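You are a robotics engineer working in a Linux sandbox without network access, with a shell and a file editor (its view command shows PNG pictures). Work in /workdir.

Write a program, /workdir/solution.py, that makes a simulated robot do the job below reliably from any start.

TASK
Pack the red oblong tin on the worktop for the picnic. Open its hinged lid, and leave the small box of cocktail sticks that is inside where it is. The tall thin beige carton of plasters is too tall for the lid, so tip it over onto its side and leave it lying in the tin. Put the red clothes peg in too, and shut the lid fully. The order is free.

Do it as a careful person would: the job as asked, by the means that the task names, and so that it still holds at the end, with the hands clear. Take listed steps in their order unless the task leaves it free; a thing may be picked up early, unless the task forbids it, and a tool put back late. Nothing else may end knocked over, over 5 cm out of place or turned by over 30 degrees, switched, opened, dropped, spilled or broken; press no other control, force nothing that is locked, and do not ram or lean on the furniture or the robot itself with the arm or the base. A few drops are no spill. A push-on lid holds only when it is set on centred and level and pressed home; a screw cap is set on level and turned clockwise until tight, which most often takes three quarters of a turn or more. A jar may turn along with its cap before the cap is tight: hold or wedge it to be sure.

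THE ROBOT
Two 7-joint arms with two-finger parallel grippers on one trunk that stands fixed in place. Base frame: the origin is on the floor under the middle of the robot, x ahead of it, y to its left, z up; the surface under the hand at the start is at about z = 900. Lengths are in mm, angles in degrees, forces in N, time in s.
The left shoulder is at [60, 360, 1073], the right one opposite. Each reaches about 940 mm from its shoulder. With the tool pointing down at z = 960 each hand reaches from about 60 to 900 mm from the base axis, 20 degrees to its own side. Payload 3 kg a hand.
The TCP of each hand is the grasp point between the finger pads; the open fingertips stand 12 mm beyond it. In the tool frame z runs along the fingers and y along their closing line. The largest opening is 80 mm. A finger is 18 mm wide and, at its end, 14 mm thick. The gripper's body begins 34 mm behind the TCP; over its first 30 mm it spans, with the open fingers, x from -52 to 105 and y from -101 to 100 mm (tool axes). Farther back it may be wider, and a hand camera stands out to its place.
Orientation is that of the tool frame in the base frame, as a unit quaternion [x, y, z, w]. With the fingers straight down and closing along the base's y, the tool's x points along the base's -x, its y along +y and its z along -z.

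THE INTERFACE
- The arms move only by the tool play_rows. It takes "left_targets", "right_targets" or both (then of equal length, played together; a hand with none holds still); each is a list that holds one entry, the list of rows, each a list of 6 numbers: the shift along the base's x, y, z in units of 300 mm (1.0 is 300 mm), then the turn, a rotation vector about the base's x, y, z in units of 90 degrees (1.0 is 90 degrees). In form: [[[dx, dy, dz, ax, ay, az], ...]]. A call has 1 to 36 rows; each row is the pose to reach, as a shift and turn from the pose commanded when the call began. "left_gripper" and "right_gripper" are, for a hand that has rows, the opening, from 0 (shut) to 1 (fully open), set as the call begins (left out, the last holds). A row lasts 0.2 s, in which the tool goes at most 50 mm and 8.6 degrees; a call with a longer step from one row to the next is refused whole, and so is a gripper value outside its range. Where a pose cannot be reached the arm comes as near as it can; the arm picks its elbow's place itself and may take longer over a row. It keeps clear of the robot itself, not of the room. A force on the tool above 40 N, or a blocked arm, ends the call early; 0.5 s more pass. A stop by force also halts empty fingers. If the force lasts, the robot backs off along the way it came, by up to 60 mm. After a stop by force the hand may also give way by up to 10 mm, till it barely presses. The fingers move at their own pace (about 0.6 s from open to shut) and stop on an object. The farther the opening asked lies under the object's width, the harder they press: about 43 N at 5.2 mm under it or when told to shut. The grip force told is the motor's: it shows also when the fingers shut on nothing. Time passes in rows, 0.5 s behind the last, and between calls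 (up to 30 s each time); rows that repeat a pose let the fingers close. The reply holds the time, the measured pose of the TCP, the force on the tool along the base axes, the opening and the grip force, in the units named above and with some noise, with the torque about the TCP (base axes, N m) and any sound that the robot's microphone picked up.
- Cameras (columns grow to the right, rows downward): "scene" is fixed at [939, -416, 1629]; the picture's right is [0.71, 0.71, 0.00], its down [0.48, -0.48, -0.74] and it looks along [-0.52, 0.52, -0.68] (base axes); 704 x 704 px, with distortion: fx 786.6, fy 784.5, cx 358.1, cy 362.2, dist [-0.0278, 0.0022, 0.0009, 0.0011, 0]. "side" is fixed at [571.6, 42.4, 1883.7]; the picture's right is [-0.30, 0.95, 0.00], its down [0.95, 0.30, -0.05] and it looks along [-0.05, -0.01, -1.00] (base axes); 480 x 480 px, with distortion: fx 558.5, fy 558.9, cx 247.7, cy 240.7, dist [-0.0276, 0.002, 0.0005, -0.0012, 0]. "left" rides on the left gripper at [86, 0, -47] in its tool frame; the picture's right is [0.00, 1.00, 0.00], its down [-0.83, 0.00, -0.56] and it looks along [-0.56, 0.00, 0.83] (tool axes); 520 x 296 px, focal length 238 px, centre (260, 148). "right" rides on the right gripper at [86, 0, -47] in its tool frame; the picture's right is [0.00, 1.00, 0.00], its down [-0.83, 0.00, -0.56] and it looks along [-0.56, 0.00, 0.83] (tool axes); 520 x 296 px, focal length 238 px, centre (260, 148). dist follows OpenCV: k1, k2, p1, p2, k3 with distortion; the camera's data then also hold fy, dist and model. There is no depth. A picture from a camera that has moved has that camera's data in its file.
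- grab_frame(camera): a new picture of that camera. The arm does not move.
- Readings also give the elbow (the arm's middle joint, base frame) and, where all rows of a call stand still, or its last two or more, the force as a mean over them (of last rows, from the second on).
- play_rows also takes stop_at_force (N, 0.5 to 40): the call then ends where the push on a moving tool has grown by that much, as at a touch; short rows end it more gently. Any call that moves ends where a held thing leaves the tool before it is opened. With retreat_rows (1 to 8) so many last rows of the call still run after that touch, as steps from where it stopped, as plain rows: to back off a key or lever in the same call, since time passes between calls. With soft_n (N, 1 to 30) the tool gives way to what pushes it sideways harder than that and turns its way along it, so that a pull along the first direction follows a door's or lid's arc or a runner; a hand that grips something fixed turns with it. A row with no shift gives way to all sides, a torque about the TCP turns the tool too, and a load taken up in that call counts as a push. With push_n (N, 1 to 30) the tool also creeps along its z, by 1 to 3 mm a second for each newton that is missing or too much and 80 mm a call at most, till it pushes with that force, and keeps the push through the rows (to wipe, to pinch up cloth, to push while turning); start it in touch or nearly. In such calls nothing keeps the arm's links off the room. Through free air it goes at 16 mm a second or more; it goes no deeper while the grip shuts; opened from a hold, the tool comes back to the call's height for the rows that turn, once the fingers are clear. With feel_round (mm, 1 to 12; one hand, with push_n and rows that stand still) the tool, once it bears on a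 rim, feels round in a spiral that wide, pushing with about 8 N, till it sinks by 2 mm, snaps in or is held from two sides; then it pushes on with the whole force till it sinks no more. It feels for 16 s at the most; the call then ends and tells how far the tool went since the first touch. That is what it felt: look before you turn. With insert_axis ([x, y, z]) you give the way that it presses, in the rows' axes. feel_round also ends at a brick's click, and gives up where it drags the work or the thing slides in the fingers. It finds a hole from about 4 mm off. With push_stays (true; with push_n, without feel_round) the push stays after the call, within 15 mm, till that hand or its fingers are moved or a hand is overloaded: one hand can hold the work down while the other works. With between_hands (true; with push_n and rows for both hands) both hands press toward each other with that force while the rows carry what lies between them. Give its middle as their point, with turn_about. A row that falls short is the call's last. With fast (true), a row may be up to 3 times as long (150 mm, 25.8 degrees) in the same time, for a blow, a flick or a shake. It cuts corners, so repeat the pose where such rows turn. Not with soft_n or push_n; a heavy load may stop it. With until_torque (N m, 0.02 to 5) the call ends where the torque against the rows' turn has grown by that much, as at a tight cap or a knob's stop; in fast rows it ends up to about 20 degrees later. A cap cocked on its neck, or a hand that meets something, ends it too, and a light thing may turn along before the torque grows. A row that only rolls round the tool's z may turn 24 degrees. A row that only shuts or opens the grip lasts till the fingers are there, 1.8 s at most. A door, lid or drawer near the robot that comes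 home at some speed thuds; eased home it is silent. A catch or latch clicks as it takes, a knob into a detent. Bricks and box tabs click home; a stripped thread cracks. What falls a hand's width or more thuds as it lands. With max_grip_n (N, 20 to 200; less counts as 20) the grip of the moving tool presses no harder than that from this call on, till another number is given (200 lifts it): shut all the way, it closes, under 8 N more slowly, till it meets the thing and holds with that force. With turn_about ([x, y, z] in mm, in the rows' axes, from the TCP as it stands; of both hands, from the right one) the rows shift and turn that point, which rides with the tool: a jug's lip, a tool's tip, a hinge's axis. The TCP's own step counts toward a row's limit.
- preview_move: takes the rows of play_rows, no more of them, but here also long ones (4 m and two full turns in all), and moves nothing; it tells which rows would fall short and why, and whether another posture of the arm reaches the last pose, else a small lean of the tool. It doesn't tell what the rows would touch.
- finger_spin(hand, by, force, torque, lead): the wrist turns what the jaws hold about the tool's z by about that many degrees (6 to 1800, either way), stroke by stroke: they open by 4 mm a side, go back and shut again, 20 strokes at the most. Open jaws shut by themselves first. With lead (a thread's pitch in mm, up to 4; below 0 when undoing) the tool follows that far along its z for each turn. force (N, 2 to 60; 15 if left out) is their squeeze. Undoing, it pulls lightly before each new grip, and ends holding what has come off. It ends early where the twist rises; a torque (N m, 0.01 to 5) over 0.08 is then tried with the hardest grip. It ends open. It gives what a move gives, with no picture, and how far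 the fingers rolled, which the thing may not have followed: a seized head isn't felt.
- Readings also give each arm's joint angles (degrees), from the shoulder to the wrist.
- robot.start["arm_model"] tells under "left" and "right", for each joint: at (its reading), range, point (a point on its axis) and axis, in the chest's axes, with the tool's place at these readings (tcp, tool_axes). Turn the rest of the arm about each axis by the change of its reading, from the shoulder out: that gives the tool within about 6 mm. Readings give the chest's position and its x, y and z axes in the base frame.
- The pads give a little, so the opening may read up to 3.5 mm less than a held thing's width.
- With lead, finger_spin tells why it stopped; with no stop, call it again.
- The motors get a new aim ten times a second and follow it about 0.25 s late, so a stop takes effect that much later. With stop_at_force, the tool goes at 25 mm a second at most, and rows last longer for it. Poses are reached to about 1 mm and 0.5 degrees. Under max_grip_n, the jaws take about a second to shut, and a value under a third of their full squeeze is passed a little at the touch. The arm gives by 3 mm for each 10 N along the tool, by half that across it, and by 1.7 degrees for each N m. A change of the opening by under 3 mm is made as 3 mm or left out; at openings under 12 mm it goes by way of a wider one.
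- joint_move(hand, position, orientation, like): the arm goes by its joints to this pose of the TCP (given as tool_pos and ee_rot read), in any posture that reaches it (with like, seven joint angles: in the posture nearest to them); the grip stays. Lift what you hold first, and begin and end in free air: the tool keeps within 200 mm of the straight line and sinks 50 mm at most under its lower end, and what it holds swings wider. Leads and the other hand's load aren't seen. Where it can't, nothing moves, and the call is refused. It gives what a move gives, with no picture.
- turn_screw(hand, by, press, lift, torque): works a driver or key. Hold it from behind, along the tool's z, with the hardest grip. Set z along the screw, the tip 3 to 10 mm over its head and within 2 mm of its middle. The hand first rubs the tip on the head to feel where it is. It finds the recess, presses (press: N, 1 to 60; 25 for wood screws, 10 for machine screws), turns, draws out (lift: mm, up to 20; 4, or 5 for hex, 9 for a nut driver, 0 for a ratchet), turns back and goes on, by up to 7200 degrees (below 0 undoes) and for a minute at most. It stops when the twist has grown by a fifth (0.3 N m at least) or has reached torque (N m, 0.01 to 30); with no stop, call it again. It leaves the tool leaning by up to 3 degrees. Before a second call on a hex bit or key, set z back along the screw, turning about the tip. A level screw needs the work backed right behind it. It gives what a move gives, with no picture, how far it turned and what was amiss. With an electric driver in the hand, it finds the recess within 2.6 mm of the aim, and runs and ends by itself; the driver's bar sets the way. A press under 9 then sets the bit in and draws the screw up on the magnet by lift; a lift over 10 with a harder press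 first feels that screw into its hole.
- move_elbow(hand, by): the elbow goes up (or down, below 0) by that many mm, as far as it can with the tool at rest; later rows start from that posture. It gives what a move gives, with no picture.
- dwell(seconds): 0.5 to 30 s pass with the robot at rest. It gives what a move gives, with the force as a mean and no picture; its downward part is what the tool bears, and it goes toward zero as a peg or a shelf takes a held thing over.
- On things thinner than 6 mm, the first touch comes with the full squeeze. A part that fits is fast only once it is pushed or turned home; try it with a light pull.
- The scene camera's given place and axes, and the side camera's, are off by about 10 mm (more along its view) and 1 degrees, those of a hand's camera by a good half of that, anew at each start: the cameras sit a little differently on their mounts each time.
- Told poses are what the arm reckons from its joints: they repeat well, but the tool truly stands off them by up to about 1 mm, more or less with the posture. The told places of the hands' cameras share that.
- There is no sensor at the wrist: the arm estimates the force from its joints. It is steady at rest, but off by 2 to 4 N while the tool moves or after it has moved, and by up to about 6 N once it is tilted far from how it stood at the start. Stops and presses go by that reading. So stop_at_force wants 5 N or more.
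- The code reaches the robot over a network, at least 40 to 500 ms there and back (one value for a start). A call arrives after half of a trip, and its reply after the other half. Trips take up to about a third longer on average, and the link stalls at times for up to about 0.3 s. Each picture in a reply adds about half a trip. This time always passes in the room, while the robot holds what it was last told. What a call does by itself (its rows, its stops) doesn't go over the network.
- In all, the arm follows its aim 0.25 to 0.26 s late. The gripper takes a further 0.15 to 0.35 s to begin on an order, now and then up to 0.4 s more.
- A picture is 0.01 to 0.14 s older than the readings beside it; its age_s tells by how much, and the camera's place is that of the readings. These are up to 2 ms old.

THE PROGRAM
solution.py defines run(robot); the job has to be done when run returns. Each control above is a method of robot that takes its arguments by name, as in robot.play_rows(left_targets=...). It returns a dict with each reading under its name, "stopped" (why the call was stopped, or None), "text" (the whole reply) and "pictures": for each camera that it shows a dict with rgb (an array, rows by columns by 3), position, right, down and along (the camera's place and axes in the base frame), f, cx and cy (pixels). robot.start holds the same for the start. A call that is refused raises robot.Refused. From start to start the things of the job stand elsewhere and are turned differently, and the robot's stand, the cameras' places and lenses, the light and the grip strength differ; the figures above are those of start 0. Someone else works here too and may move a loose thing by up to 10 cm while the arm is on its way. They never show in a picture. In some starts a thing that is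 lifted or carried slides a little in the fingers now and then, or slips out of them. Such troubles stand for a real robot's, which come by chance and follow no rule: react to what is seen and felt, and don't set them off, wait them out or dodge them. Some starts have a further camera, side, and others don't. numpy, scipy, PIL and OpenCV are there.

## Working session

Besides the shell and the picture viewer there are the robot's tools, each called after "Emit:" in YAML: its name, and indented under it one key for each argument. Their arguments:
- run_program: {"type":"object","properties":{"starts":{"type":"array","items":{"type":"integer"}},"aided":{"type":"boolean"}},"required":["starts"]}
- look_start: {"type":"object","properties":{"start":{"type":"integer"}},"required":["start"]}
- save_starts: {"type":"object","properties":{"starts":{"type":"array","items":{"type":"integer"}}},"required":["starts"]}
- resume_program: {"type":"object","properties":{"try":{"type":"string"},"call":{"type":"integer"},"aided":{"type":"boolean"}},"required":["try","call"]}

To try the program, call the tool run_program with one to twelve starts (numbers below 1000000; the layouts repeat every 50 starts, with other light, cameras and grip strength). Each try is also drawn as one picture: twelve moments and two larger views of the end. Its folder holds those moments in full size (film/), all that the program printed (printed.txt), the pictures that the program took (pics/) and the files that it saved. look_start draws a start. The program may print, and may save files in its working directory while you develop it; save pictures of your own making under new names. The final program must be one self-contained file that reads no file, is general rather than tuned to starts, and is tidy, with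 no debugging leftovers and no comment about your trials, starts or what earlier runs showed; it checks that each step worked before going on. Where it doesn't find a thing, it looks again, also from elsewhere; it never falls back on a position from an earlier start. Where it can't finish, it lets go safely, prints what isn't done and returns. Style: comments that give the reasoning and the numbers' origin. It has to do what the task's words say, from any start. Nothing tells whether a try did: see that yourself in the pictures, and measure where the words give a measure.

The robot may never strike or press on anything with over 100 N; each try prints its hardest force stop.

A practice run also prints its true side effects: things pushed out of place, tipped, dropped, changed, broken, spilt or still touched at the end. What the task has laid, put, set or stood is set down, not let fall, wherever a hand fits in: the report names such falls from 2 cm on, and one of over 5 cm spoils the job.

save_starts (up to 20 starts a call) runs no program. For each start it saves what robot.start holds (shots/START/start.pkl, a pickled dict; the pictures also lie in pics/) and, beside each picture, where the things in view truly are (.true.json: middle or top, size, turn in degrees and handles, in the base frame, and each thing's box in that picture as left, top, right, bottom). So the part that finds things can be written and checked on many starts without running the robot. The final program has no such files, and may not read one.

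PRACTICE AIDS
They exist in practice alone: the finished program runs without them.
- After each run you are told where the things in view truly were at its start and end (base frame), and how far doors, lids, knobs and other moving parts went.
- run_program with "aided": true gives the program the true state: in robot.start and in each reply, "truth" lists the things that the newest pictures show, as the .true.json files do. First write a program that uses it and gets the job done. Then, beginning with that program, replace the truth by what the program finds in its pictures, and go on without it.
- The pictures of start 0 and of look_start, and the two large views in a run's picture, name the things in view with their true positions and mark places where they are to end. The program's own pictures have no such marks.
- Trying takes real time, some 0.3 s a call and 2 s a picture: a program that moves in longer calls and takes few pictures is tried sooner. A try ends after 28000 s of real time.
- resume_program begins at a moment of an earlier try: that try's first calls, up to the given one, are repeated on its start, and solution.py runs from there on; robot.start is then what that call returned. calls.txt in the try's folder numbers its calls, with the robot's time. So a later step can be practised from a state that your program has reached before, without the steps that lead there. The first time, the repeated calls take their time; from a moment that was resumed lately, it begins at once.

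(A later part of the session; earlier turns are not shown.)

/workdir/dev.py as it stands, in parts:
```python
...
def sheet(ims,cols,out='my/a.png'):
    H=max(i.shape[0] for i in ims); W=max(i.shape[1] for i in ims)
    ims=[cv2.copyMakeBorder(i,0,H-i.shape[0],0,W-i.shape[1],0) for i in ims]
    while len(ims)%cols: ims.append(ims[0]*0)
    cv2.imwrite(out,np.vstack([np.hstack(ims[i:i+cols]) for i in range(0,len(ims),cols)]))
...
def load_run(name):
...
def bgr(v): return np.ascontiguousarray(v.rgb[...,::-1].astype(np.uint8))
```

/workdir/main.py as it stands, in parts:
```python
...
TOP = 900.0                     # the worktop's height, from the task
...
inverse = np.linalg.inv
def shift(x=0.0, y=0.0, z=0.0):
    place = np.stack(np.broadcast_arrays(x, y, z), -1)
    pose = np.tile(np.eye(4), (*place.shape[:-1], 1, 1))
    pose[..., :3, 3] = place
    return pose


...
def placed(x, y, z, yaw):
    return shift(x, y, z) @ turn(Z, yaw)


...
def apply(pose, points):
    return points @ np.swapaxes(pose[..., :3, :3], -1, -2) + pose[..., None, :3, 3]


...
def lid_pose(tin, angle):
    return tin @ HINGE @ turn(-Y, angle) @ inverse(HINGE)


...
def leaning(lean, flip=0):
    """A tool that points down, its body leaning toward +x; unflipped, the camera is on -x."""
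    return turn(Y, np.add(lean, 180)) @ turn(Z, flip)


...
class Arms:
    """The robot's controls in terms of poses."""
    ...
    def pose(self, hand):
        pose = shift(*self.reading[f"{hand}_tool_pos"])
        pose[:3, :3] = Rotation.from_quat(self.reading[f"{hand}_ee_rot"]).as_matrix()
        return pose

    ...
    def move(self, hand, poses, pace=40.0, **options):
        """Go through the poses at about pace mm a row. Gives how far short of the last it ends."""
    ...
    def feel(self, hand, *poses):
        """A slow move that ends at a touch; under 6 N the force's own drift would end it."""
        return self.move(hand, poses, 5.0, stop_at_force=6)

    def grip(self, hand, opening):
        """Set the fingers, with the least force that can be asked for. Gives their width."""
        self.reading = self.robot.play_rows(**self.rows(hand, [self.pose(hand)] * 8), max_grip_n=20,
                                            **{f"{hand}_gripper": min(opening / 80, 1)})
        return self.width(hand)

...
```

```bash
cd /workdir; for i in 0 7; do echo == $i; grep -v "width" runs/009_start$i/log.txt | cut -c1-170; done; for i in 11 13; do echo == $i;  grep -B5 -A4 MISHAP runs/009_start$i/log.txt | cut -c1-170; done
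```

```text
== 0
   33 v7 tin (594.6 -84.3 900.0|-128.1 p-0.0) 0.00 0.64
   33 v7 lettering [0.04 0.26]
   33 v7 carton (613.8 202.2 955.0|107.5 p-0.0)h110 0.68
   33 v7 peg (570.7 -250.3 905.5|43.4 p-0.0)h11 0.73
   66 v7 move carton left (638.0 80.0 935.0|61.1 p90.0) 0.00 (638.0 120.0 955.0|90.0 p45.0)
   70 v8 carton (613.5 201.7 955.0|107.5 p-0.0)h110 0.58 (613.5 201.7 955.0|107.5 p-0.0)h110 0.58
   89 v11 put short 1.87 None
   94 v12 carton (633.0 79.0 935.0|85.0 p-0.0)h70 0.73 (680.7 127.7 935.0|114.1 p-0.0)h70 0.34
  100 v12 move peg right (638.0 -280.0 905.5|90.0 p-0.0) 10.50 (638.0 -302.0 915.9|-90.0 p-20.0)
  103 v13 peg (570.2 -250.3 905.5|43.4 p-0.0)h11 0.75 (570.2 -250.2 905.5|43.4 p-0.0)h11 0.75
  117 v14 MISHAP the peg isn't in the fingers as it should be
  150 v22 tin (594.6 -84.6 900.0|-128.0 p-0.0) 0.00 0.64
  150 v22 lettering [0.04 0.26]
  150 v22 carton (638.0 80.0 935.0|90.5 p-0.0)h70 0.85
  150 v22 peg (576.8 -334.6 905.5|66.7 p-0.0)h11 0.74
  150 v22 lid left 0.00 180.00
  182 v23 tin (594.1 -84.1 900.0|52.3 p-0.0) 0.00 0.46
  200 v23 lid short 4.37 27.80 None
  208 v24 tin (580.6 -99.1 900.0|51.4 p-0.0) 97.40 0.24
  208 v24 MISHAP the tin isn't where it was
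  245 v32 tin (576.0 -106.4 900.0|53.1 p-0.0) 99.50 0.42
  264 v33 tin (575.0 -105.9 900.0|52.8 p-0.0) 94.70 0.64
  264 v33 inside carton (578.8 -94.1 916.5|52.8 p-0.0)h25 0.24
  264 v33 inside peg (664.2 -78.3 909.5|-42.3 p-0.0)h11 0.36
  264 v33 inside sticks (524.1 -66.0 916.5|47.1 p-0.0)h25 0.61
  264 v33 carton (638.0 80.0 935.0|90.5 p-0.0)h70 0.83
  264 v33 peg (576.7 -334.6 905.5|66.7 p-0.0)h11 0.74
  278 v33 move carton left (603.7 -127.7 939.0|52.8 p-0.0) 0.00 (603.7 -127.7 959.0|52.8 p-0.0)
  282 v34 carton (637.2 79.2 935.0|90.0 p-0.0)h70 0.76 (637.2 93.0 935.0|90.3 p-0.0)h70 0.62
  297 v37 tin (575.0 -106.9 900.0|52.2 p-0.0) 93.80 0.51
  302 v37 put short 1.04 None
  317 v38 tin (575.5 -106.4 900.0|52.8 p-0.0) 94.10 0.64
  317 v38 inside carton (603.8 -128.0 939.0|52.8 p-0.0)h70 0.90
  317 v38 inside sticks (525.0 -66.8 916.5|48.3 p-0.0)h25 0.67
  322 v38 move peg right (574.5 -78.0 929.6|52.8 p36.0) 0 (564.5 -91.2 954.4|52.8 p16.0)
  329 v39 peg (576.7 -333.6 905.5|66.7 p-0.0)h11 0.75 (576.6 -333.8 905.5|66.7 p-0.0)h11 0.75
  360 v42 tin (574.5 -108.4 900.0|52.5 p-0.0) 89.90 0.56
  365 v42 put short 0.72 None
  378 v43 tin (575.5 -106.4 900.0|52.8 p-0.0) 94.10 0.61
  378 v43 inside carton (603.5 -128.0 939.0|52.8 p-0.0)h70 0.75
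  378 v43 inside peg (576.7 -86.5 909.5|56.9 p-0.0)h11 0.72
  378 v43 inside sticks (520.0 -65.3 916.5|57.1 p-0.0)h25 0.59
  378 v43 lid right 0.00 0.00
  381 v44 tin (576.0 -105.9 900.0|52.5 p-0.0) 94.70 0.49
  394 v44 call 163  {'heard': 'click'}
  398 v44 lid short 2.57 27.80 None
  404 v44 call 167 STOP {}
  406 v44 gape 0.89 [-0.10 -0.70 1.10] STOP
  412 v44 cpu 89.94
== 7
   38 v7 tin (656.4 -20.6 900.0|-103.2 p-0.0) 0.00 0.63
   38 v7 lettering [0.03 0.23]
   38 v7 carton (694.8 260.0 955.0|8.7 p-0.0)h110 0.62
   38 v7 peg (777.2 -191.1 905.5|-69.9 p-0.0)h11 0.74
   74 v7 move carton left (684.0 120.0 935.0|-45.0 p-90.0) 10.00 (655.7 148.3 955.0|-45.0 p-75.0)
   80 v8 carton (694.1 260.5 955.0|7.5 p-0.0)h110 0.92 (696.7 260.8 955.0|7.9 p-0.0)h110 0.89
  112 v11 put short 0.75 None
  118 v12 carton (683.8 120.2 935.0|-45.3 p-0.0)h70 0.84 (661.1 143.1 935.0|135.3 p-0.0)h70 0.60
  134 v12 move peg right (684.0 -200.0 905.5|22.5 p-0.0) 32.50 (663.7 -208.4 913.5|-157.5 p0.0)
  139 v13 peg (777.2 -191.6 905.5|-69.9 p-0.0)h11 0.74 (777.3 -191.6 905.5|-69.9 p-0.0)h11 0.74
  148 v14 call 51 STOP {}
  150 v15 MISHAP the peg isn't in the fingers as it should be
  190 v23 tin (656.4 -20.4 900.0|-103.2 p-0.0) 0.00 0.63
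  190 v23 lettering [0.03 0.23]
  190 v23 carton (683.8 120.7 935.0|134.7 p-0.0)h70 0.75
  190 v23 peg (842.4 -165.9 905.5|5.1 p-0.0)h11 0.71
  226 v23 move peg right (684.0 -280.0 905.5|-22.5 p-0.0) 7.00 (676.6 -276.9 915.9|157.5 p20.0)
  232 v24 peg (842.9 -166.1 905.5|5.1 p-0.0)h11 0.70 (840.0 -166.2 905.5|5.5 p-0.0)h11 0.59
  251 v27 put short 0.45 None
  257 v28 peg (684.0 -279.8 905.5|-22.1 p-0.0)h11 0.68 (681.7 -278.9 905.5|-22.1 p-0.0)h11 0.60
  257 v28 lid right -10.00 0.00
  269 v29 tin (655.4 -21.9 900.0|77.7 p-0.0) 0.00 0.54
  288 v29 lid short 3.20 27.90 None
  297 v30 tin (651.9 -35.4 900.0|77.4 p-0.0) 101.30 0.62
  297 v30 inside sticks (591.6 -21.2 916.5|77.3 p-0.0)h25 0.73
  303 v30 move carton left (687.0 -43.2 939.0|77.4 p-0.0) 0.00 (687.0 -43.2 959.0|77.4 p-0.0)
  308 v31 carton (683.1 120.2 935.0|135.0 p-0.0)h70 0.81 (683.1 120.1 935.0|135.0 p-0.0)h70 0.81
  325 v34 tin (653.4 -35.9 900.0|76.5 p-0.0) 100.70 0.43
  331 v34 put short 0.98 None
  341 v35 tin (652.9 -34.9 900.0|77.4 p-0.0) 99.20 0.63
  341 v35 inside carton (689.7 -43.3 939.0|76.8 p-0.0)h70 0.86
  341 v35 inside sticks (590.9 -21.2 916.5|78.5 p-0.0)h25 0.76
  349 v35 move peg right (639.0 120.0 905.5|-135.0 p-0.0) 2.00 (644.7 125.7 913.5|45.0 p0.0)
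  355 v36 peg (683.8 -279.5 905.5|-22.1 p-0.0)h11 0.73 (683.6 -279.4 905.5|-22.1 p-0.0)h11 0.73
  370 v37 MISHAP the peg isn't in the fingers as it should be
  406 v45 tin (653.5 -34.6 900.0|77.1 p-0.0) 100.25 0.50
  427 v46 tin (652.5 -34.6 900.0|77.4 p-0.0) 99.05 0.62
  427 v46 inside carton (689.5 -43.3 939.0|76.8 p-0.0)h70 0.87
  427 v46 inside peg (613.2 -96.3 909.5|166.9 p-0.0)h11 0.06
  427 v46 inside sticks (590.8 -21.2 916.5|78.4 p-0.0)h25 0.76
  427 v46 peg (742.2 -200.1 905.5|-37.9 p-0.0)h11 0.73
  437 v46 move peg right (684.0 -280.0 905.5|0.0 p-0.0) 19.50 (662.0 -280.0 915.9|0.0 p20.0)
  444 v47 peg (741.2 -200.1 905.5|-38.3 p-0.0)h11 0.57 (741.2 -200.1 905.5|-38.3 p-0.0)h11 0.56
  463 v50 put short 0.76 None
  469 v51 peg (687.2 -280.8 905.5|-1.2 p-0.0)h11 0.46 (687.2 -280.8 905.5|-1.2 p-0.0)h11 0.46
  469 v51 move peg right (639.0 120.0 905.5|-135.0 p-0.0) 2.00 (644.7 125.7 913.5|45.0 p0.0)
  483 v52 peg (689.2 -280.8 905.5|-1.2 p-0.0)h11 0.74 (689.2 -280.8 905.5|-1.2 p-0.0)h11 0.74
  493 v54 call 186 STOP {}
  496 v54 MISHAP the right hand didn't get where it was sent
  531 v62 tin (653.5 -34.9 900.0|77.3 p-0.0) 100.55 0.50
  552 v63 tin (652.5 -34.9 900.0|77.6 p-0.0) 99.05 0.62
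  552 v63 inside carton (689.5 -43.3 939.0|76.8 p-0.0)h70 0.85
  552 v63 inside peg (731.9 -91.1 909.5|60.4 p-0.0)h11 0.07
  552 v63 inside sticks (590.8 -21.5 916.5|77.7 p-0.0)h25 0.80
  552 v63 peg (733.7 -354.1 905.5|109.7 p-0.0)h11 0.70
  562 v63 move peg right (684.0 120.0 905.5|-135.0 p-0.0) 16.00 (689.7 125.7 915.9|45.0 p-20.0)
  567 v64 peg (730.7 -352.6 905.5|115.7 p-0.0)h11 0.48 (732.9 -353.3 905.5|-64.3 p-0.0)h11 0.49
  579 v66 call 217 STOP {}
  581 v66 MISHAP the right hand didn't get where it was sent
  623 v74 tin (653.5 -34.6 900.0|77.1 p-0.0) 100.40 0.51
  646 v75 tin (652.5 -34.6 900.0|77.4 p-0.0) 99.20 0.60
  646 v75 inside carton (689.3 -43.3 939.0|77.1 p-0.0)h70 0.85
  646 v75 inside peg (738.0 -92.8 909.5|-131.1 p-0.0)h11 0.10
  646 v75 inside sticks (590.3 -21.0 916.5|78.8 p-0.0)h25 0.76
  646 v75 peg (744.3 -338.2 905.5|117.6 p-0.0)h11 0.71
  656 v75 move peg right (684.0 120.0 905.5|-135.0 p-0.0) 16.00 (689.7 125.7 915.9|45.0 p-20.0)
  662 v76 peg (743.3 -338.0 905.5|117.6 p-0.0)h11 0.72 (743.3 -338.0 905.5|117.6 p-0.0)h11 0.72
  686 v79 put short 0.90 None
  692 v80 peg (684.8 119.2 905.5|-137.4 p-0.0)h11 0.73 (684.9 119.2 905.5|-137.0 p-0.0)h11 0.73
  702 v80 move peg left (637.1 -21.0 927.3|77.4 p31.0) 0 (633.1 -39.0 950.9|77.4 p5.0)
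  708 v81 peg (684.8 120.0 905.5|-137.0 p-0.0)h11 0.74 (684.8 120.2 905.5|-137.0 p-0.0)h11 0.74
  728 v84 tin (652.5 -36.6 900.0|77.1 p-0.0) 93.80 0.49
  733 v84 put short 0.80 None
  748 v85 tin (651.5 -34.6 900.0|77.7 p-0.0) 99.50 0.63
  748 v85 inside carton (689.2 -43.3 939.0|76.8 p-0.0)h70 0.94
  748 v85 inside peg (640.9 -23.7 909.5|80.5 p-0.0)h11 0.70
  748 v85 inside sticks (588.8 -20.8 916.5|83.4 p-0.0)h25 0.64
  752 v85 lid right -10.00 0.00
  758 v86 tin (654.5 -34.1 900.0|77.4 p-0.0) 101.00 0.47
  778 v86 lid short 4.25 27.90 None
  778 v86 call 293  {'heard': 'click'}
  785 v86 call 296 STOP {}
  787 v86 gape 0.80 [0.00 -0.40 1.90] STOP
  793 v86 cpu 170.48
== 11
  224 v24 inside carton (596.8 30.3 939.0|5.1 p-0.0)h70 0.56
  224 v24 inside sticks (587.1 129.5 916.5|8.3 p-0.0)h25 0.77
  230 v24 move peg right (601.2 84.3 929.6|5.8 p36.0) 0 (584.9 82.7 954.7|5.8 p10.0)
  234 v25 peg (631.2 -115.0 905.5|153.9 p-0.0)h11 0.78 (631.2 -114.9 905.5|153.9 p-0.0)h11 0.78
  234 v25 call 98 STOP {}
  244 v25 MISHAP the fingers met something on their way to the peg
  279 v33 tin (592.6 65.1 900.0|5.5 p-0.0) 103.55 0.54
  300 v34 tin (592.6 65.6 900.0|5.8 p-0.0) 102.95 0.62
  300 v34 inside carton (596.3 30.1 939.0|5.1 p-0.0)h70 0.56
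  300 v34 inside peg (646.2 -11.3 909.5|26.9 p-0.0)h11 0.11
== 13
  114 v12 put short 0.99 None
  121 v13 carton (674.5 -39.8 935.0|-180.0 p-0.0)h70 0.68 (674.5 -39.8 935.0|0.0 p-0.0)h70 0.68
  131 v13 move peg right (630.0 -480.0 905.5|135.0 p-0.0) 2.00 (635.7 -485.7 913.5|135.0 p-0.0)
  135 v14 peg (634.8 -465.7 905.5|-146.0 p-0.0)h11 0.76 (634.7 -465.8 905.5|-146.1 p-0.0)h11 0.76
  135 v14 call 50 STOP {}
  146 v14 MISHAP the fingers met something on their way to the peg
  187 v22 tin (592.7 -261.1 900.0|172.1 p-0.0) 0.00 0.64
  213 v23 lettering [0.33 None]
  213 v23 carton (674.5 -40.5 935.0|0.8 p-0.0)h70 0.67
  213 v23 peg (582.9 -449.7 905.5|-158.3 p-0.0)h11 0.75
```

```bash
cd /workdir && python3 - <<'EOF'
from dev import *
def show(r,a,b,h='right'):
    V,C=load_run(r); print(r)
    for n in range(a,b+1):
        name,k,o=C[n-1]
        if name=='play_rows': print(' ',n,len(k[h+'_targets'][0]),{x:y for x,y in k.items() if 'targets' not in x},o['time_s'],o[h+'_tool_pos'],o[h+'_contact_force'],o[h+'_width'],o[h+'_grip_force'],(o['stopped'] or '')[:110],o.get('heard'))
        elif name=='grab_frame':
            t=[(x['centre'],x['yaw'],x.get('tilt')) for x in o['truth'] if x['name']=='clothes peg' and 'centre' in x]; print(' ',n,'look',t)
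show('009_start7',49,54); show('009_start7',141,148); show('009_start7',180,186); show('009_start7',212,217)
show('009_start11',97,100); show('009_start13',49,52)
EOF
```

```text
009_start7
  49 8 {'max_grip_n': 20, 'right_gripper': 0.0} 148.0 [769.8, -171.1, 914.1] [-1.2, -0.5, 0.5] 7.3 23.9  None
  50 look [([807.0, -179.0, 906.0], -21.0, 1)]
  51 4 {'stop_at_force': 6} 149.9 [769.5, -171.1, 932.5] [-0.5, 0.1, -0.5] 0.0 0.1 stopped in row 4 (right hand): the held thing left the tool; the commanded pose is now the measured one None
  52 look [([841.0, -161.0, 905.0], 5.0, 0)]
  53 4 {} 152.1 [769.1, -171.4, 1075.1] [-1.3, 0.1, 0.7] 0.0 25.1  None
  54 6 {'right_gripper': 1.0} 154.9 [590.3, -119.7, 1199.6] [-1.3, -0.1, -0.6] 79.5 0.1  None
009_start7
  141 14 {'right_gripper': 1.0} 380.4 [640.0, -169.9, 1200.3] [-1.2, -1.2, -0.1] 80.0 0.0  None
  142 look [([744.0, -196.0, 905.0], -38.0, 0)]
  143 15 {'right_gripper': 1.0} 384.6 [650.6, -220.4, 1170.2] [-0.4, -1.0, 0.9] 80.0 0.0  None
  144 look [([744.0, -196.0, 905.0], -38.0, 0)]
  145 20 {'right_gripper': 1.0} 389.9 [428.6, -488.0, 1246.4] [0.2, -0.9, -0.5] 80.0 0.1  None
  146 1 {'right_gripper': 1.0} 390.9 [420.6, -500.5, 1249.3] [-1.0, 1.0, -0.3] 80.0 0.1  NoneTraceback (most recent call last):
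  File "<stdin>", line 9, in <module>
  File "<stdin>", line 6, in show
KeyError: 'right_targets'
```

```bash
cd /workdir && cat >> dev.py <<'EOF'
def show(r,a,b,thing='clothes peg'):
    V,C=load_run(r); print(r)
    for n in range(a,b+1):
        name,k,o=C[n-1]
        if name=='play_rows':
            h='left' if 'left_targets' in k else 'right'
            print(' ',n,h[0],len(k[h+'_targets'][0]),*[y if 'gripper' in x else x[:4] for x,y in k.items() if 'targets' not in x],'t',o['time_s'],o[h+'_tool_pos'],'F',o[h+'_contact_force'],'w',o[h+'_width'],(o['stopped'] or '')[11:60],o.get('heard') or '')
        elif name=='grab_frame':
            print(' ',n,'look v%d'%[v.call for v in V].index(n),[(x['centre'],x['yaw'],x.get('tilt')) for x in o['truth'] if x['name']==thing and 'centre' in x][:1])
EOF
python3 - <<'EOF'
from dev import *
show('009_start7',130,137); show('009_start7',181,187); show('009_start7',212,217)
show('009_start11',97,99); show('009_start13',49,52)
V,_=load_run('009_start7'); V2,_=load_run('009_start11'); V3,_=load_run('009_start13')
sheet([bgr(v) for v in (V[13],V[14],V[37],V[52],V[53],V[54],V[65],V2[25],V3[14])],3)
EOF
```

```text
009_start7
  130 look v36 [([684.0, -275.0, 905.0], -22.0, 0)]
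  131 r 15 stop t 359.2 [676.9, -276.3, 913.5] F [-1.6, -0.5, 0.7] w 39.9  
  132 r 8 max_ 0.0 t 363.0 [676.9, -276.3, 913.7] F [-1.5, -0.5, 0.8] w 0.0  
  133 look v37 [([744.0, -196.0, 905.0], -38.0, 0)]
  134 r 8 max_ 0.5 t 366.2 [676.9, -276.3, 913.7] F [-1.5, -0.6, 0.7] w 40.0  
  135 r 14 stop t 369.8 [675.7, -276.3, 983.6] F [-0.7, -0.1, -0.7] w 40.0  
  136 r 3 t 371.3 [675.3, -276.1, 1075.1] F [-0.6, -0.4, -0.4] w 40.0  
  137 r 6 1.0 t 373.3 [590.7, -120.6, 1199.9] F [-0.6, -0.2, -1.5] w 80.0  
009_start7
  181 r 15 stop t 487.6 [681.1, -280.6, 913.5] F [-0.8, -0.4, 0.3] w 40.4  
  182 r 8 max_ 0.0 t 491.2 [681.1, -280.7, 913.6] F [-0.7, -0.4, 0.2] w 12.5  
  183 look v53 [([688.0, -276.0, 906.0], -1.0, 0)]
  184 r 4 stop t 493.2 [681.3, -280.6, 933.4] F [-0.2, -0.4, -0.4] w 12.5  
  185 look v54 [([688.0, -276.0, 925.0], -1.0, 1)]
  186 r 8 t 496.1 [681.6, -280.6, 1094.4] F [-0.6, -0.5, 0.5] w 0.0 row 7 (right hand): the held thing left the tool; 
  187 r 9 1.0 t 498.6 [589.9, -119.7, 1200.1] F [-0.7, 0.7, -0.1] w 80.0  
009_start7
  212 r 19 stop t 572.4 [734.9, -360.0, 915.6] F [0.7, -0.5, 0.7] w 51.0  
  213 r 8 max_ 0.0 t 576.4 [734.8, -359.9, 915.6] F [0.5, -0.1, 1.0] w 10.6  
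  214 look v65 [([729.0, -353.0, 902.0], 134.0, 90)]
  215 r 5 stop t 578.6 [733.8, -360.2, 936.3] F [-0.3, -0.5, 0.5] w 10.6  
  216 look v66 [([728.0, -354.0, 922.0], 134.0, 90)]
  217 r 5 t 580.7 [733.5, -360.4, 1024.7] F [1.4, -0.6, 0.9] w 0.0 row 4 (right hand): the held thing left the tool; 
009_start11
  97 look v25 [([629.0, -119.0, 905.0], 154.0, 0)]
  98 r 15 stop t 238.3 [661.3, -128.8, 925.9] F [1.7, -0.3, 1.0] w 35.6 row 14 (right hand): the force on the tool change 
  99 r 8 max_ 0.45 t 240.6 [661.3, -129.0, 926.0] F [1.6, -0.3, 0.9] w 35.6  
009_start13
  49 look v14 [([636.0, -470.0, 905.0], -146.0, 0)]
  50 r 14 stop t 139.9 [641.9, -461.4, 923.3] F [2.2, -1.3, 0.9] w 40.0 row 14 (right hand): the force on the tool change 
  51 r 8 max_ 0.5 t 142.4 [641.9, -461.3, 923.4] F [2.0, -1.1, 0.2] w 40.0  
  52 r 13 stop t 145.8 [641.3, -461.0, 983.6] F [0.8, 0.6, -2.1] w 40.0  
```

View /workdir/my/a.png

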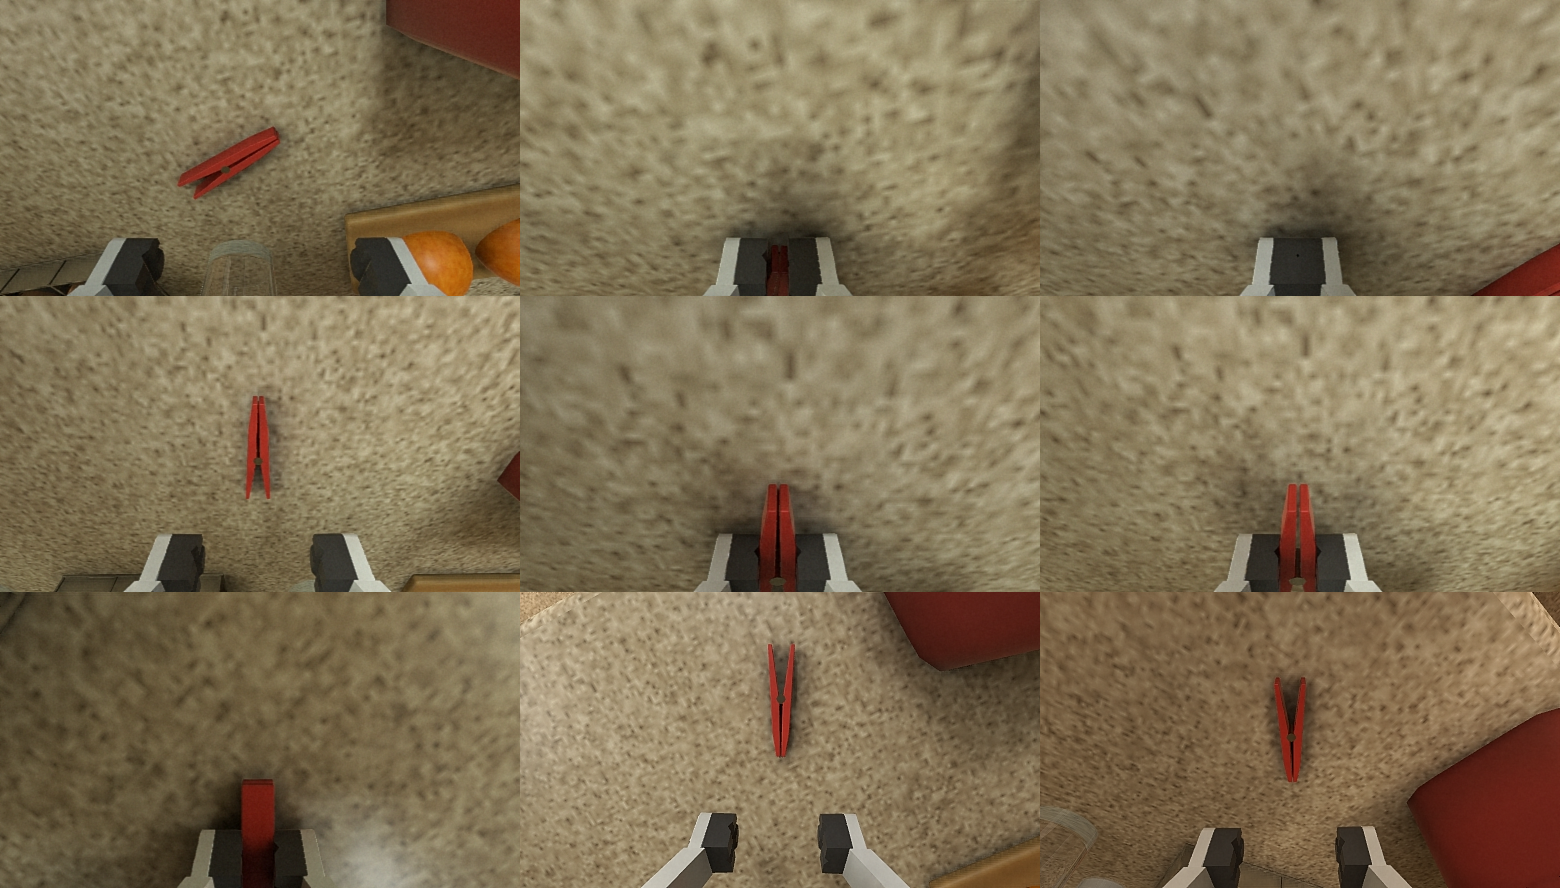

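```bash
cd /workdir && grep -A12 MISHAP runs/009_start11/log.txt | grep " peg (" | cut -c1-100; python3 - <<'EOF'
from dev import *
V,C=load_run('009_start0'); print(V[23].call)
show('009_start0',V[23].call+1,V[23].call+6)
EOF
cat main.py > solution.py; cat >> solution.py <<'EOF'
def note(*a): pass
def way2(tin, lean, flip, angles, inward):
    r = np.interp(angles, *inward)
    grips = lid_pose(tin, angles) @ shift(r, 0, 84)
    tools = tin @ leaning(lean, flip) @ shift(z=np.full(len(angles), -6))
    tools[:, :3, 3] += grips[:, :3, 3] - tin[:3, 3]
    return tools
def run(robot):
    A = Arms(robot); h = 'left'; f = open('log.txt', 'w')
    def truth():
        T = {x['name']: x for x in robot.grab_frame(camera=h)['truth'] + robot.grab_frame(camera='scene')['truth'] * 0 if 'centre' in x} if 0 else {x['name']: x for x in robot.grab_frame(camera='scene')['truth'] if 'centre' in x}
        t = T['crackers tin']; l = T['crackers tin lid']
        return placed(*t['centre'][:2], TOP, t['yaw'] - 90), l
    def ang(l):
        for v in l.values():
            if isinstance(v, dict) and 'now' in v: return v['now']
            if isinstance(v, list) and v and isinstance(v[0], dict) and 'now' in v[0]: return v[0]['now']
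        return l['now']
    base = ([0, 104], [76.5, 73.5])
    for tag, pinch, inward, push in (('A', 26.5, ([0, 34, 55, 70, 80, 90, 104], [76.5, 78.3, 77.6, 75, 72.9, 70.6, 71.5]), 0),
                                     ('B', 27.0, ([0, 72, 84, 104], [76.5, 76.5, 69.5, 69.5]), 0),
                                     ('D', 27.0, ([0, 72, 104], [76.5, 76.5, 76.5]), 6),
                                     ('E', 27.0, ([0, 72, 104], [76.5, 76.5, 66.5]), 0)):
        for end in (104, 0):
            tin, l = truth(); a = ang(l)
            cuts = [a, 30, 55, 72, 84, 94, 104] if end else [a, 70, 0]
            w = way2(tin, 0, 180, np.array([a]), inward if end else base)
            A.move(h, [w[0] @ shift(z=-25)], 20, left_gripper=45 / 80); A.feel(h, w[0])
            wd = A.grip(h, pinch); gf = A.reading['left_grip_force']; out = []
            for u, v in zip(cuts, cuts[1:]):
                part = way2(tin, 0, 180, np.linspace(u, v, int(abs(v - u) / 3) + 2), inward if end else base)
                if push and end and u >= 72:
                    part[:, 2, 3] += A.pose(h)[2, 3] - part[0, 2, 3]
                    A.move(h, part[1:], 3.0, push_n=push)
                else: A.move(h, part[1:], 7.0, stop_at_force=20)
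                t2, l2 = truth()
                out.append('%.0f a%.0f F%.0f' % ((inverse(tin) @ t2)[0, 3], ang(l2), A.reading['left_contact_force'][2]) + (' STOP' if A.reading['stopped'] else ''))
            A.grip(h, 45); A.feel(h, A.pose(h) @ shift(z=-25))
            print(tag, end, wd, gf, out, file=f, flush=True)
EOF
```

```text
  300 v34 inside peg (646.2 -11.3 909.5|26.9 p-0.0)h11 0.11
  300 v34 peg (678.2 -101.2 905.5|172.5 p-0.0)h11 0.74
  314 v35 peg (678.0 -100.7 905.5|172.9 p-0.0)h11 0.77 (678.0 -100.7 905.5|172.9 p-0.0)h11 0.77
74
009_start0
  75 l 15 stop t 185.8 [640.9, -23.6, 990.3] F [-0.4, 0.2, -0.1] w 45.1  
  76 l 8 max_ 0.33125 t 189.0 [641.3, -23.3, 990.3] F [-0.1, -0.3, -0.1] w 27.8  
  77 l 20 stop t 195.2 [602.4, -73.4, 1107.8] F [0.0, -0.5, -2.6] w 27.8  
  78 l 17 stop t 200.4 [531.5, -165.0, 1124.3] F [0.5, -0.5, 5.4] w 27.8  
  79 l 8 max_ 0.5625 t 203.6 [531.4, -164.9, 1125.2] F [-0.4, 0.4, -0.5] w 44.8  
  80 l 7 stop t 205.6 [532.1, -163.9, 1150.3] F [0.3, -0.1, -1.9] w 44.8  
```

Emit:
resume_program:
  try: "009_start0"
  call: 74
  aided: true

```text
start 0: the program ran to its end; ended at 371 s after 116 calls; force stops 0; side effects: crackers tin was pushed out of place; picture: runs/010_start0/film.png
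truly, at the start (base frame, mm): crackers tin lid middle [595.0, -84.0, 985.0], turned to -0.0 degrees (shut 0.0, open 105.0); fabric plasters box middle [614.0, 203.0, 955.0], turned -73.0 degrees; clothes peg middle [568.0, -247.0, 905.0], turned 43.0 degrees; crackers tin middle [595.0, -84.0, 940.0], turned 142.0 degrees; clothes peg jaw middle [573.0, -254.0, 905.0], turned to -0.0 degrees (shut 0.0, open 17.0); egg middle [824.0, -348.0, 931.0], turned 0.0 degrees; juice glass middle [840.0, -220.0, 945.0], turned 0.0 degrees; egg middle [824.0, -400.0, 931.0], turned 0.0 degrees; egg middle [876.0, -348.0, 931.0], turned 0.0 degrees; egg middle [824.0, -452.0, 931.0], turned 0.0 degrees
truly, at the end (base frame, mm): crackers tin lid middle [563.0, -127.0, 985.0], turned to -0.0 degrees (shut 0.0, open 105.0); fabric plasters box middle [638.0, 80.0, 935.0], turned 0.0 degrees; clothes peg middle [573.0, -332.0, 905.0], turned 67.0 degrees; crackers tin middle [563.0, -127.0, 940.0], turned 141.0 degrees; orange half middle [860.0, -70.0, 929.0], turned 0.0 degrees; linen top drawer middle [710.0, -51.0, 770.0], slid to 0.0 (shut 0.0, open 380.0); fruit board middle [860.0, -30.0, 905.0], turned 0.0 degrees; orange half middle [860.0, 10.0, 929.0], turned 0.0 degrees; juice glass middle [840.0, -220.0, 945.0], turned 0.0 degrees; clothes peg jaw middle [580.0, -336.0, 905.0], turned to -0.0 degrees (shut 0.0, open 17.0); egg middle [824.0, -348.0, 931.0], turned 0.0 degrees; milk jug middle [840.0, 202.0, 955.0], turned 130.0 degrees; egg middle [824.0, -400.0, 931.0], turned 0.0 degrees; egg tray middle [850.0, -400.0, 921.0], turned -90.0 degrees; linen second drawer middle [708.0, -51.0, 603.0], slid to 0.0 (shut 0.0, open 380.0); egg middle [876.0, -400.0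, 931.0], turned 0.0 degrees
truly, parts that move: crackers tin lid turns from 0 (shut) to 105 (open) degrees: -0 at the start, -0 to 103.2 on the way, -0 at the end; clothes peg jaw turns from 0 (shut) to 17 (open) degrees: -0 at the start, -0 to -0 on the way, -0 at the end; egg boiler switch turns from 0 (shut) to 30 (open) degrees: -0 at the start, -0 to -0 on the way, -0 at the end; linen top drawer slides from 0 (shut) to 380 (open) mm: 0 at the start, 0 to 0 on the way, 0 at the end; coffee mill drawer slides from 0 (shut) to 75 (open) mm: -0 at the start, -0 to -0 on the way, -0 at the end; baking drawer slides from 0 (shut) to 380 (open) mm: 0 at the start, 0 to 0 on the way, 0 at the end; milk frother button slides from 0 (shut) to 3 (open) mm: -0 at the start, -0 to -0 on the way, -0 at the end; linen second drawer slides from 0 (shut) to 380 (open) mm: 0 at the start, 0 to 0 on the way, 0 at the end
```

```bash
cd /workdir && cat $(ls -d runs/010*)/log.txt
```

```text
A 104 27.8 13.1 ['3 a32 F-3', '4 a58 F-3', '-2 a74 F-2', '-19 a79 F-3', '-29 a81 F2', '-34 a81 F7']
A 0 27.8 8.0 ['1 a70 F-1', '4 a0 F3']
B 104 27.8 8.6 ['1 a31 F-3', '3 a57 F-3', '1 a75 F-3', '-5 a82 F0', '-9 a82 F7', '-16 a83 F7']
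B 0 27.8 8.5 ['0 a70 F-2', '4 a-0 F4']
D 104 27.8 8.7 ['0 a31 F-2', '3 a58 F-2', '1 a76 F-3', '-5 a76 F4', '-11 a76 F3', '-17 a76 F3']
D 0 27.8 7.6 ['0 a70 F-0', '4 a0 F4']
E 104 27.8 8.3 ['0 a31 F-2', '4 a57 F-2', '3 a76 F-3', '-6 a84 F-2', '-7 a93 F4', '-8 a103 F9']
E 0 27.8 7.9 ['1 a70 F0', '4 a0 F3']
```

```bash
cd /workdir && cat main.py > solution.py; cat >> solution.py <<'EOF'
def note(*a): pass
def way2(tin, leans, flip, angles, inward, zz=84):
    r = np.interp(angles, *inward)
    grips = lid_pose(tin, angles) @ shift(r, 0, zz)
    tools = tin @ leaning(np.interp(angles, *leans), flip) @ shift(z=np.full(len(angles), -6))
    tools[:, :3, 3] += grips[:, :3, 3] - tin[:3, 3]
    return tools
def run(robot):
    A = Arms(robot); h = 'left'; f = open('log.txt', 'w')
    def truth():
        T = {x['name']: x for x in robot.grab_frame(camera='scene')['truth'] if 'centre' in x}
        t = T['crackers tin']; l = T['crackers tin lid']; l['tilt_'] = t.get('tilt')
        return placed(*t['centre'][:2], TOP, t['yaw'] - 90), l
    def ang(l):
        for v in l.values():
            if isinstance(v, dict) and 'now' in v: return v['now']
            if isinstance(v, list) and v and isinstance(v[0], dict) and 'now' in v[0]: return v[0]['now']
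        return l['now']
    flat = ([0, 104], [0, 0]); const = ([0, 104], [76.5, 76.5])
    for tag, pinch, leans, inward in (('F', 25.8, ([0, 68, 104], [15, 15, -21]), const),
                                      ('G', 26.5, ([0, 68, 92], [12, 12, -12]), ([0, 92, 104], [76.5, 76.5, 71])),
                                      ('H', 27.5, flat, ([0, 88, 104], [76.5, 76.5, 70])),
                                      ('I', 26.5, flat, const)):
        for end in (104, 0):
            tin, l = truth(); a = ang(l)
            cuts = [a, 68, 82, 92, 104] if end else [a, 68, 0]
            if not end: inward = const
            w = way2(tin, leans, 180, np.array([a]), inward)
            A.move(h, [w[0] @ shift(z=-25)], 20, left_gripper=45 / 80); A.feel(h, w[0])
            wd = A.grip(h, pinch); gf = A.reading['left_grip_force']; out = []
            for u, v in zip(cuts, cuts[1:]):
                an = np.linspace(u, v, int(abs(v - u) / 3) + 2)
                part = way2(tin, leans, 180, an, inward)
                if tag == 'I' and end and u >= 68:
                    part = way2(tin, leans, 180, an, ([0, 104], [74, 74]), 73)
                    if u == 68:
                        A.grip(h, 45); front = way2(tin, leans, 180, an[:1], ([0, 104], [74, 74]), 58)[0]
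                        A.move(h, [A.pose(h) @ shift(z=-8), front], 10); A.grip(h, 0)
                A.move(h, part[1:], 7.0, stop_at_force=20)
                t2, l2 = truth()
                out.append('%.0f a%.0f t%s F%.0f' % ((inverse(tin) @ t2)[0, 3], ang(l2), l2['tilt_'], A.reading['left_contact_force'][2]) + (' STOP' if A.reading['stopped'] else ''))
            if tag == 'I' and end: A.feel(h, A.pose(h) @ shift(z=-25))
            A.grip(h, 45); A.feel(h, A.pose(h) @ shift(z=-25))
            print(tag, end, wd, gf, out, file=f, flush=True)
EOF
```

```text
(no output)
```

Emit:
resume_program:
  try: "009_start0"
  call: 74
  aided: true

```text
start 0: the program ran to its end; ended at 394 s after 111 calls; force stops 0; side effects: none; picture: runs/011_start0/film.png
truly, at the start (base frame, mm): crackers tin lid middle [595.0, -84.0, 985.0], turned to -0.0 degrees (shut 0.0, open 105.0); fabric plasters box middle [614.0, 203.0, 955.0], turned -73.0 degrees; clothes peg middle [568.0, -247.0, 905.0], turned 43.0 degrees; crackers tin middle [595.0, -84.0, 940.0], turned 142.0 degrees; clothes peg jaw middle [573.0, -254.0, 905.0], turned to -0.0 degrees (shut 0.0, open 17.0); egg middle [824.0, -348.0, 931.0], turned 0.0 degrees; juice glass middle [840.0, -220.0, 945.0], turned 0.0 degrees; egg middle [824.0, -400.0, 931.0], turned 0.0 degrees; egg middle [876.0, -348.0, 931.0], turned 0.0 degrees; egg middle [824.0, -452.0, 931.0], turned 0.0 degrees
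truly, at the end (base frame, mm): crackers tin lid middle [589.0, -94.0, 985.0], turned to -0.0 degrees (shut 0.0, open 105.0); fabric plasters box middle [638.0, 80.0, 935.0], turned 0.0 degrees; clothes peg middle [573.0, -332.0, 905.0], turned 67.0 degrees; crackers tin middle [589.0, -94.0, 940.0], turned 142.0 degrees; orange half middle [860.0, -70.0, 929.0], turned 0.0 degrees; orange half middle [860.0, 10.0, 929.0], turned 0.0 degrees; fruit board middle [860.0, -30.0, 905.0], turned 0.0 degrees; linen top drawer middle [710.0, -51.0, 770.0], slid to 0.0 (shut 0.0, open 380.0); juice glass middle [840.0, -220.0, 945.0], turned 0.0 degrees; milk jug middle [840.0, 202.0, 955.0], turned 130.0 degrees; clothes peg jaw middle [580.0, -336.0, 905.0], turned to -0.0 degrees (shut 0.0, open 17.0); egg middle [824.0, -348.0, 931.0], turned 0.0 degrees; linen second drawer middle [708.0, -51.0, 603.0], slid to 0.0 (shut 0.0, open 380.0); egg middle [824.0, -400.0, 931.0], turned 0.0 degrees; teaspoon middle [850.0, 300.0, 904.0], turned 10.0 degrees; egg tray middle [850.0, -400.0, 921.0], turned -90.0 degrees
truly, parts that move: crackers tin lid turns from 0 (shut) to 105 (open) degrees: -0 at the start, -0 to 105 on the way, -0 at the end; clothes peg jaw turns from 0 (shut) to 17 (open) degrees: -0 at the start, -0 to -0 on the way, -0 at the end; linen top drawer slides from 0 (shut) to 380 (open) mm: 0 at the start, 0 to 0 on the way, 0 at the end; linen second drawer slides from 0 (shut) to 380 (open) mm: 0 at the start, 0 to 0 on the way, 0 at the end
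```

```bash
cd /workdir && cat $(ls -d runs/011*)/log.txt
```

```text
F 104 27.8 16.4 ['1 a71 t1 F-2', '1 a85 t1 F-2', '-4 a94 t1 F-3', '-11 a101 t0 F-1']
F 0 27.8 16.5 ['4 a70 t0 F-1', '1 a-0 t0 F6']
G 104 27.8 9.4 ['2 a72 t1 F-4', '0 a85 t1 F-2', '-5 a93 t1 F-3', '-10 a102 t0 F6']
G 0 27.8 8.1 ['-1 a67 t0 F2', '1 a-0 t0 F8']
H 104 28.9 0.1 ['0 a-0 t0 F-2', '0 a-0 t0 F-1', '0 a-0 t0 F-1', '0 a-0 t0 F-2']
H 0 28.9 0.1 ['0 a-0 t0 F-1', '1 a-0 t0 F-1']
I 104 27.8 8.5 ['1 a71 t0 F-3', '3 a83 t0 F-1', '3 a94 t0 F-1', '3 a105 t0 F-0']
I 0 27.8 10.4 ['0 a68 t0 F-1', '3 a-0 t0 F7']
```

```bash
cd /workdir && cat > t8.py <<'EOF'
from dev import *
import re
def packs(r):
    """(name, view indices) of packing transfers"""
    V,C=load_run(r); out=[]
    for i,v in enumerate(V):
        if 'take' in v.where[-2:] and i+3<len(V) and 'put' in V[i+2].where[-2:] and 'put' in V[i+3].where[-2:] and i+4<len(V) and 'look_inside' in V[i+4].where:
            out.append(i)
    return V,out
if __name__=='__main__':
  ims=[]
  for r in sorted(glob.glob('runs/'+sys.argv[1]+'*')):
    V,P=packs(r[5:])
    for i in P:
        name='clothes peg' if V[i+1].width<18 else 'fabric plasters box'
        rel=[]
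        for v in V[i+1:i+4]:
            t=v.truth.get(name); rel.append(None if t is None else apply(inverse(v.tool),np.array([t['centre']]))[0].round())
        print(r[5:],name[:7],[v.width for v in V[i+1:i+4]],*rel)
        if name=='clothes peg': ims+= [bgr(V[i+1])[:,160:360],bgr(V[i+3])[:,160:360]]
  sheet(ims[:16],8)
EOF
python3 t8.py 009
```

```text
Traceback (most recent call last):
  File "/workdir/t8.py", line 15, in <module>
    name='clothes peg' if V[i+1].width<18 else 'fabric plasters box'
                          ^^^^^^^^^^^^
AttributeError: 'View' object has no attribute 'width'
```

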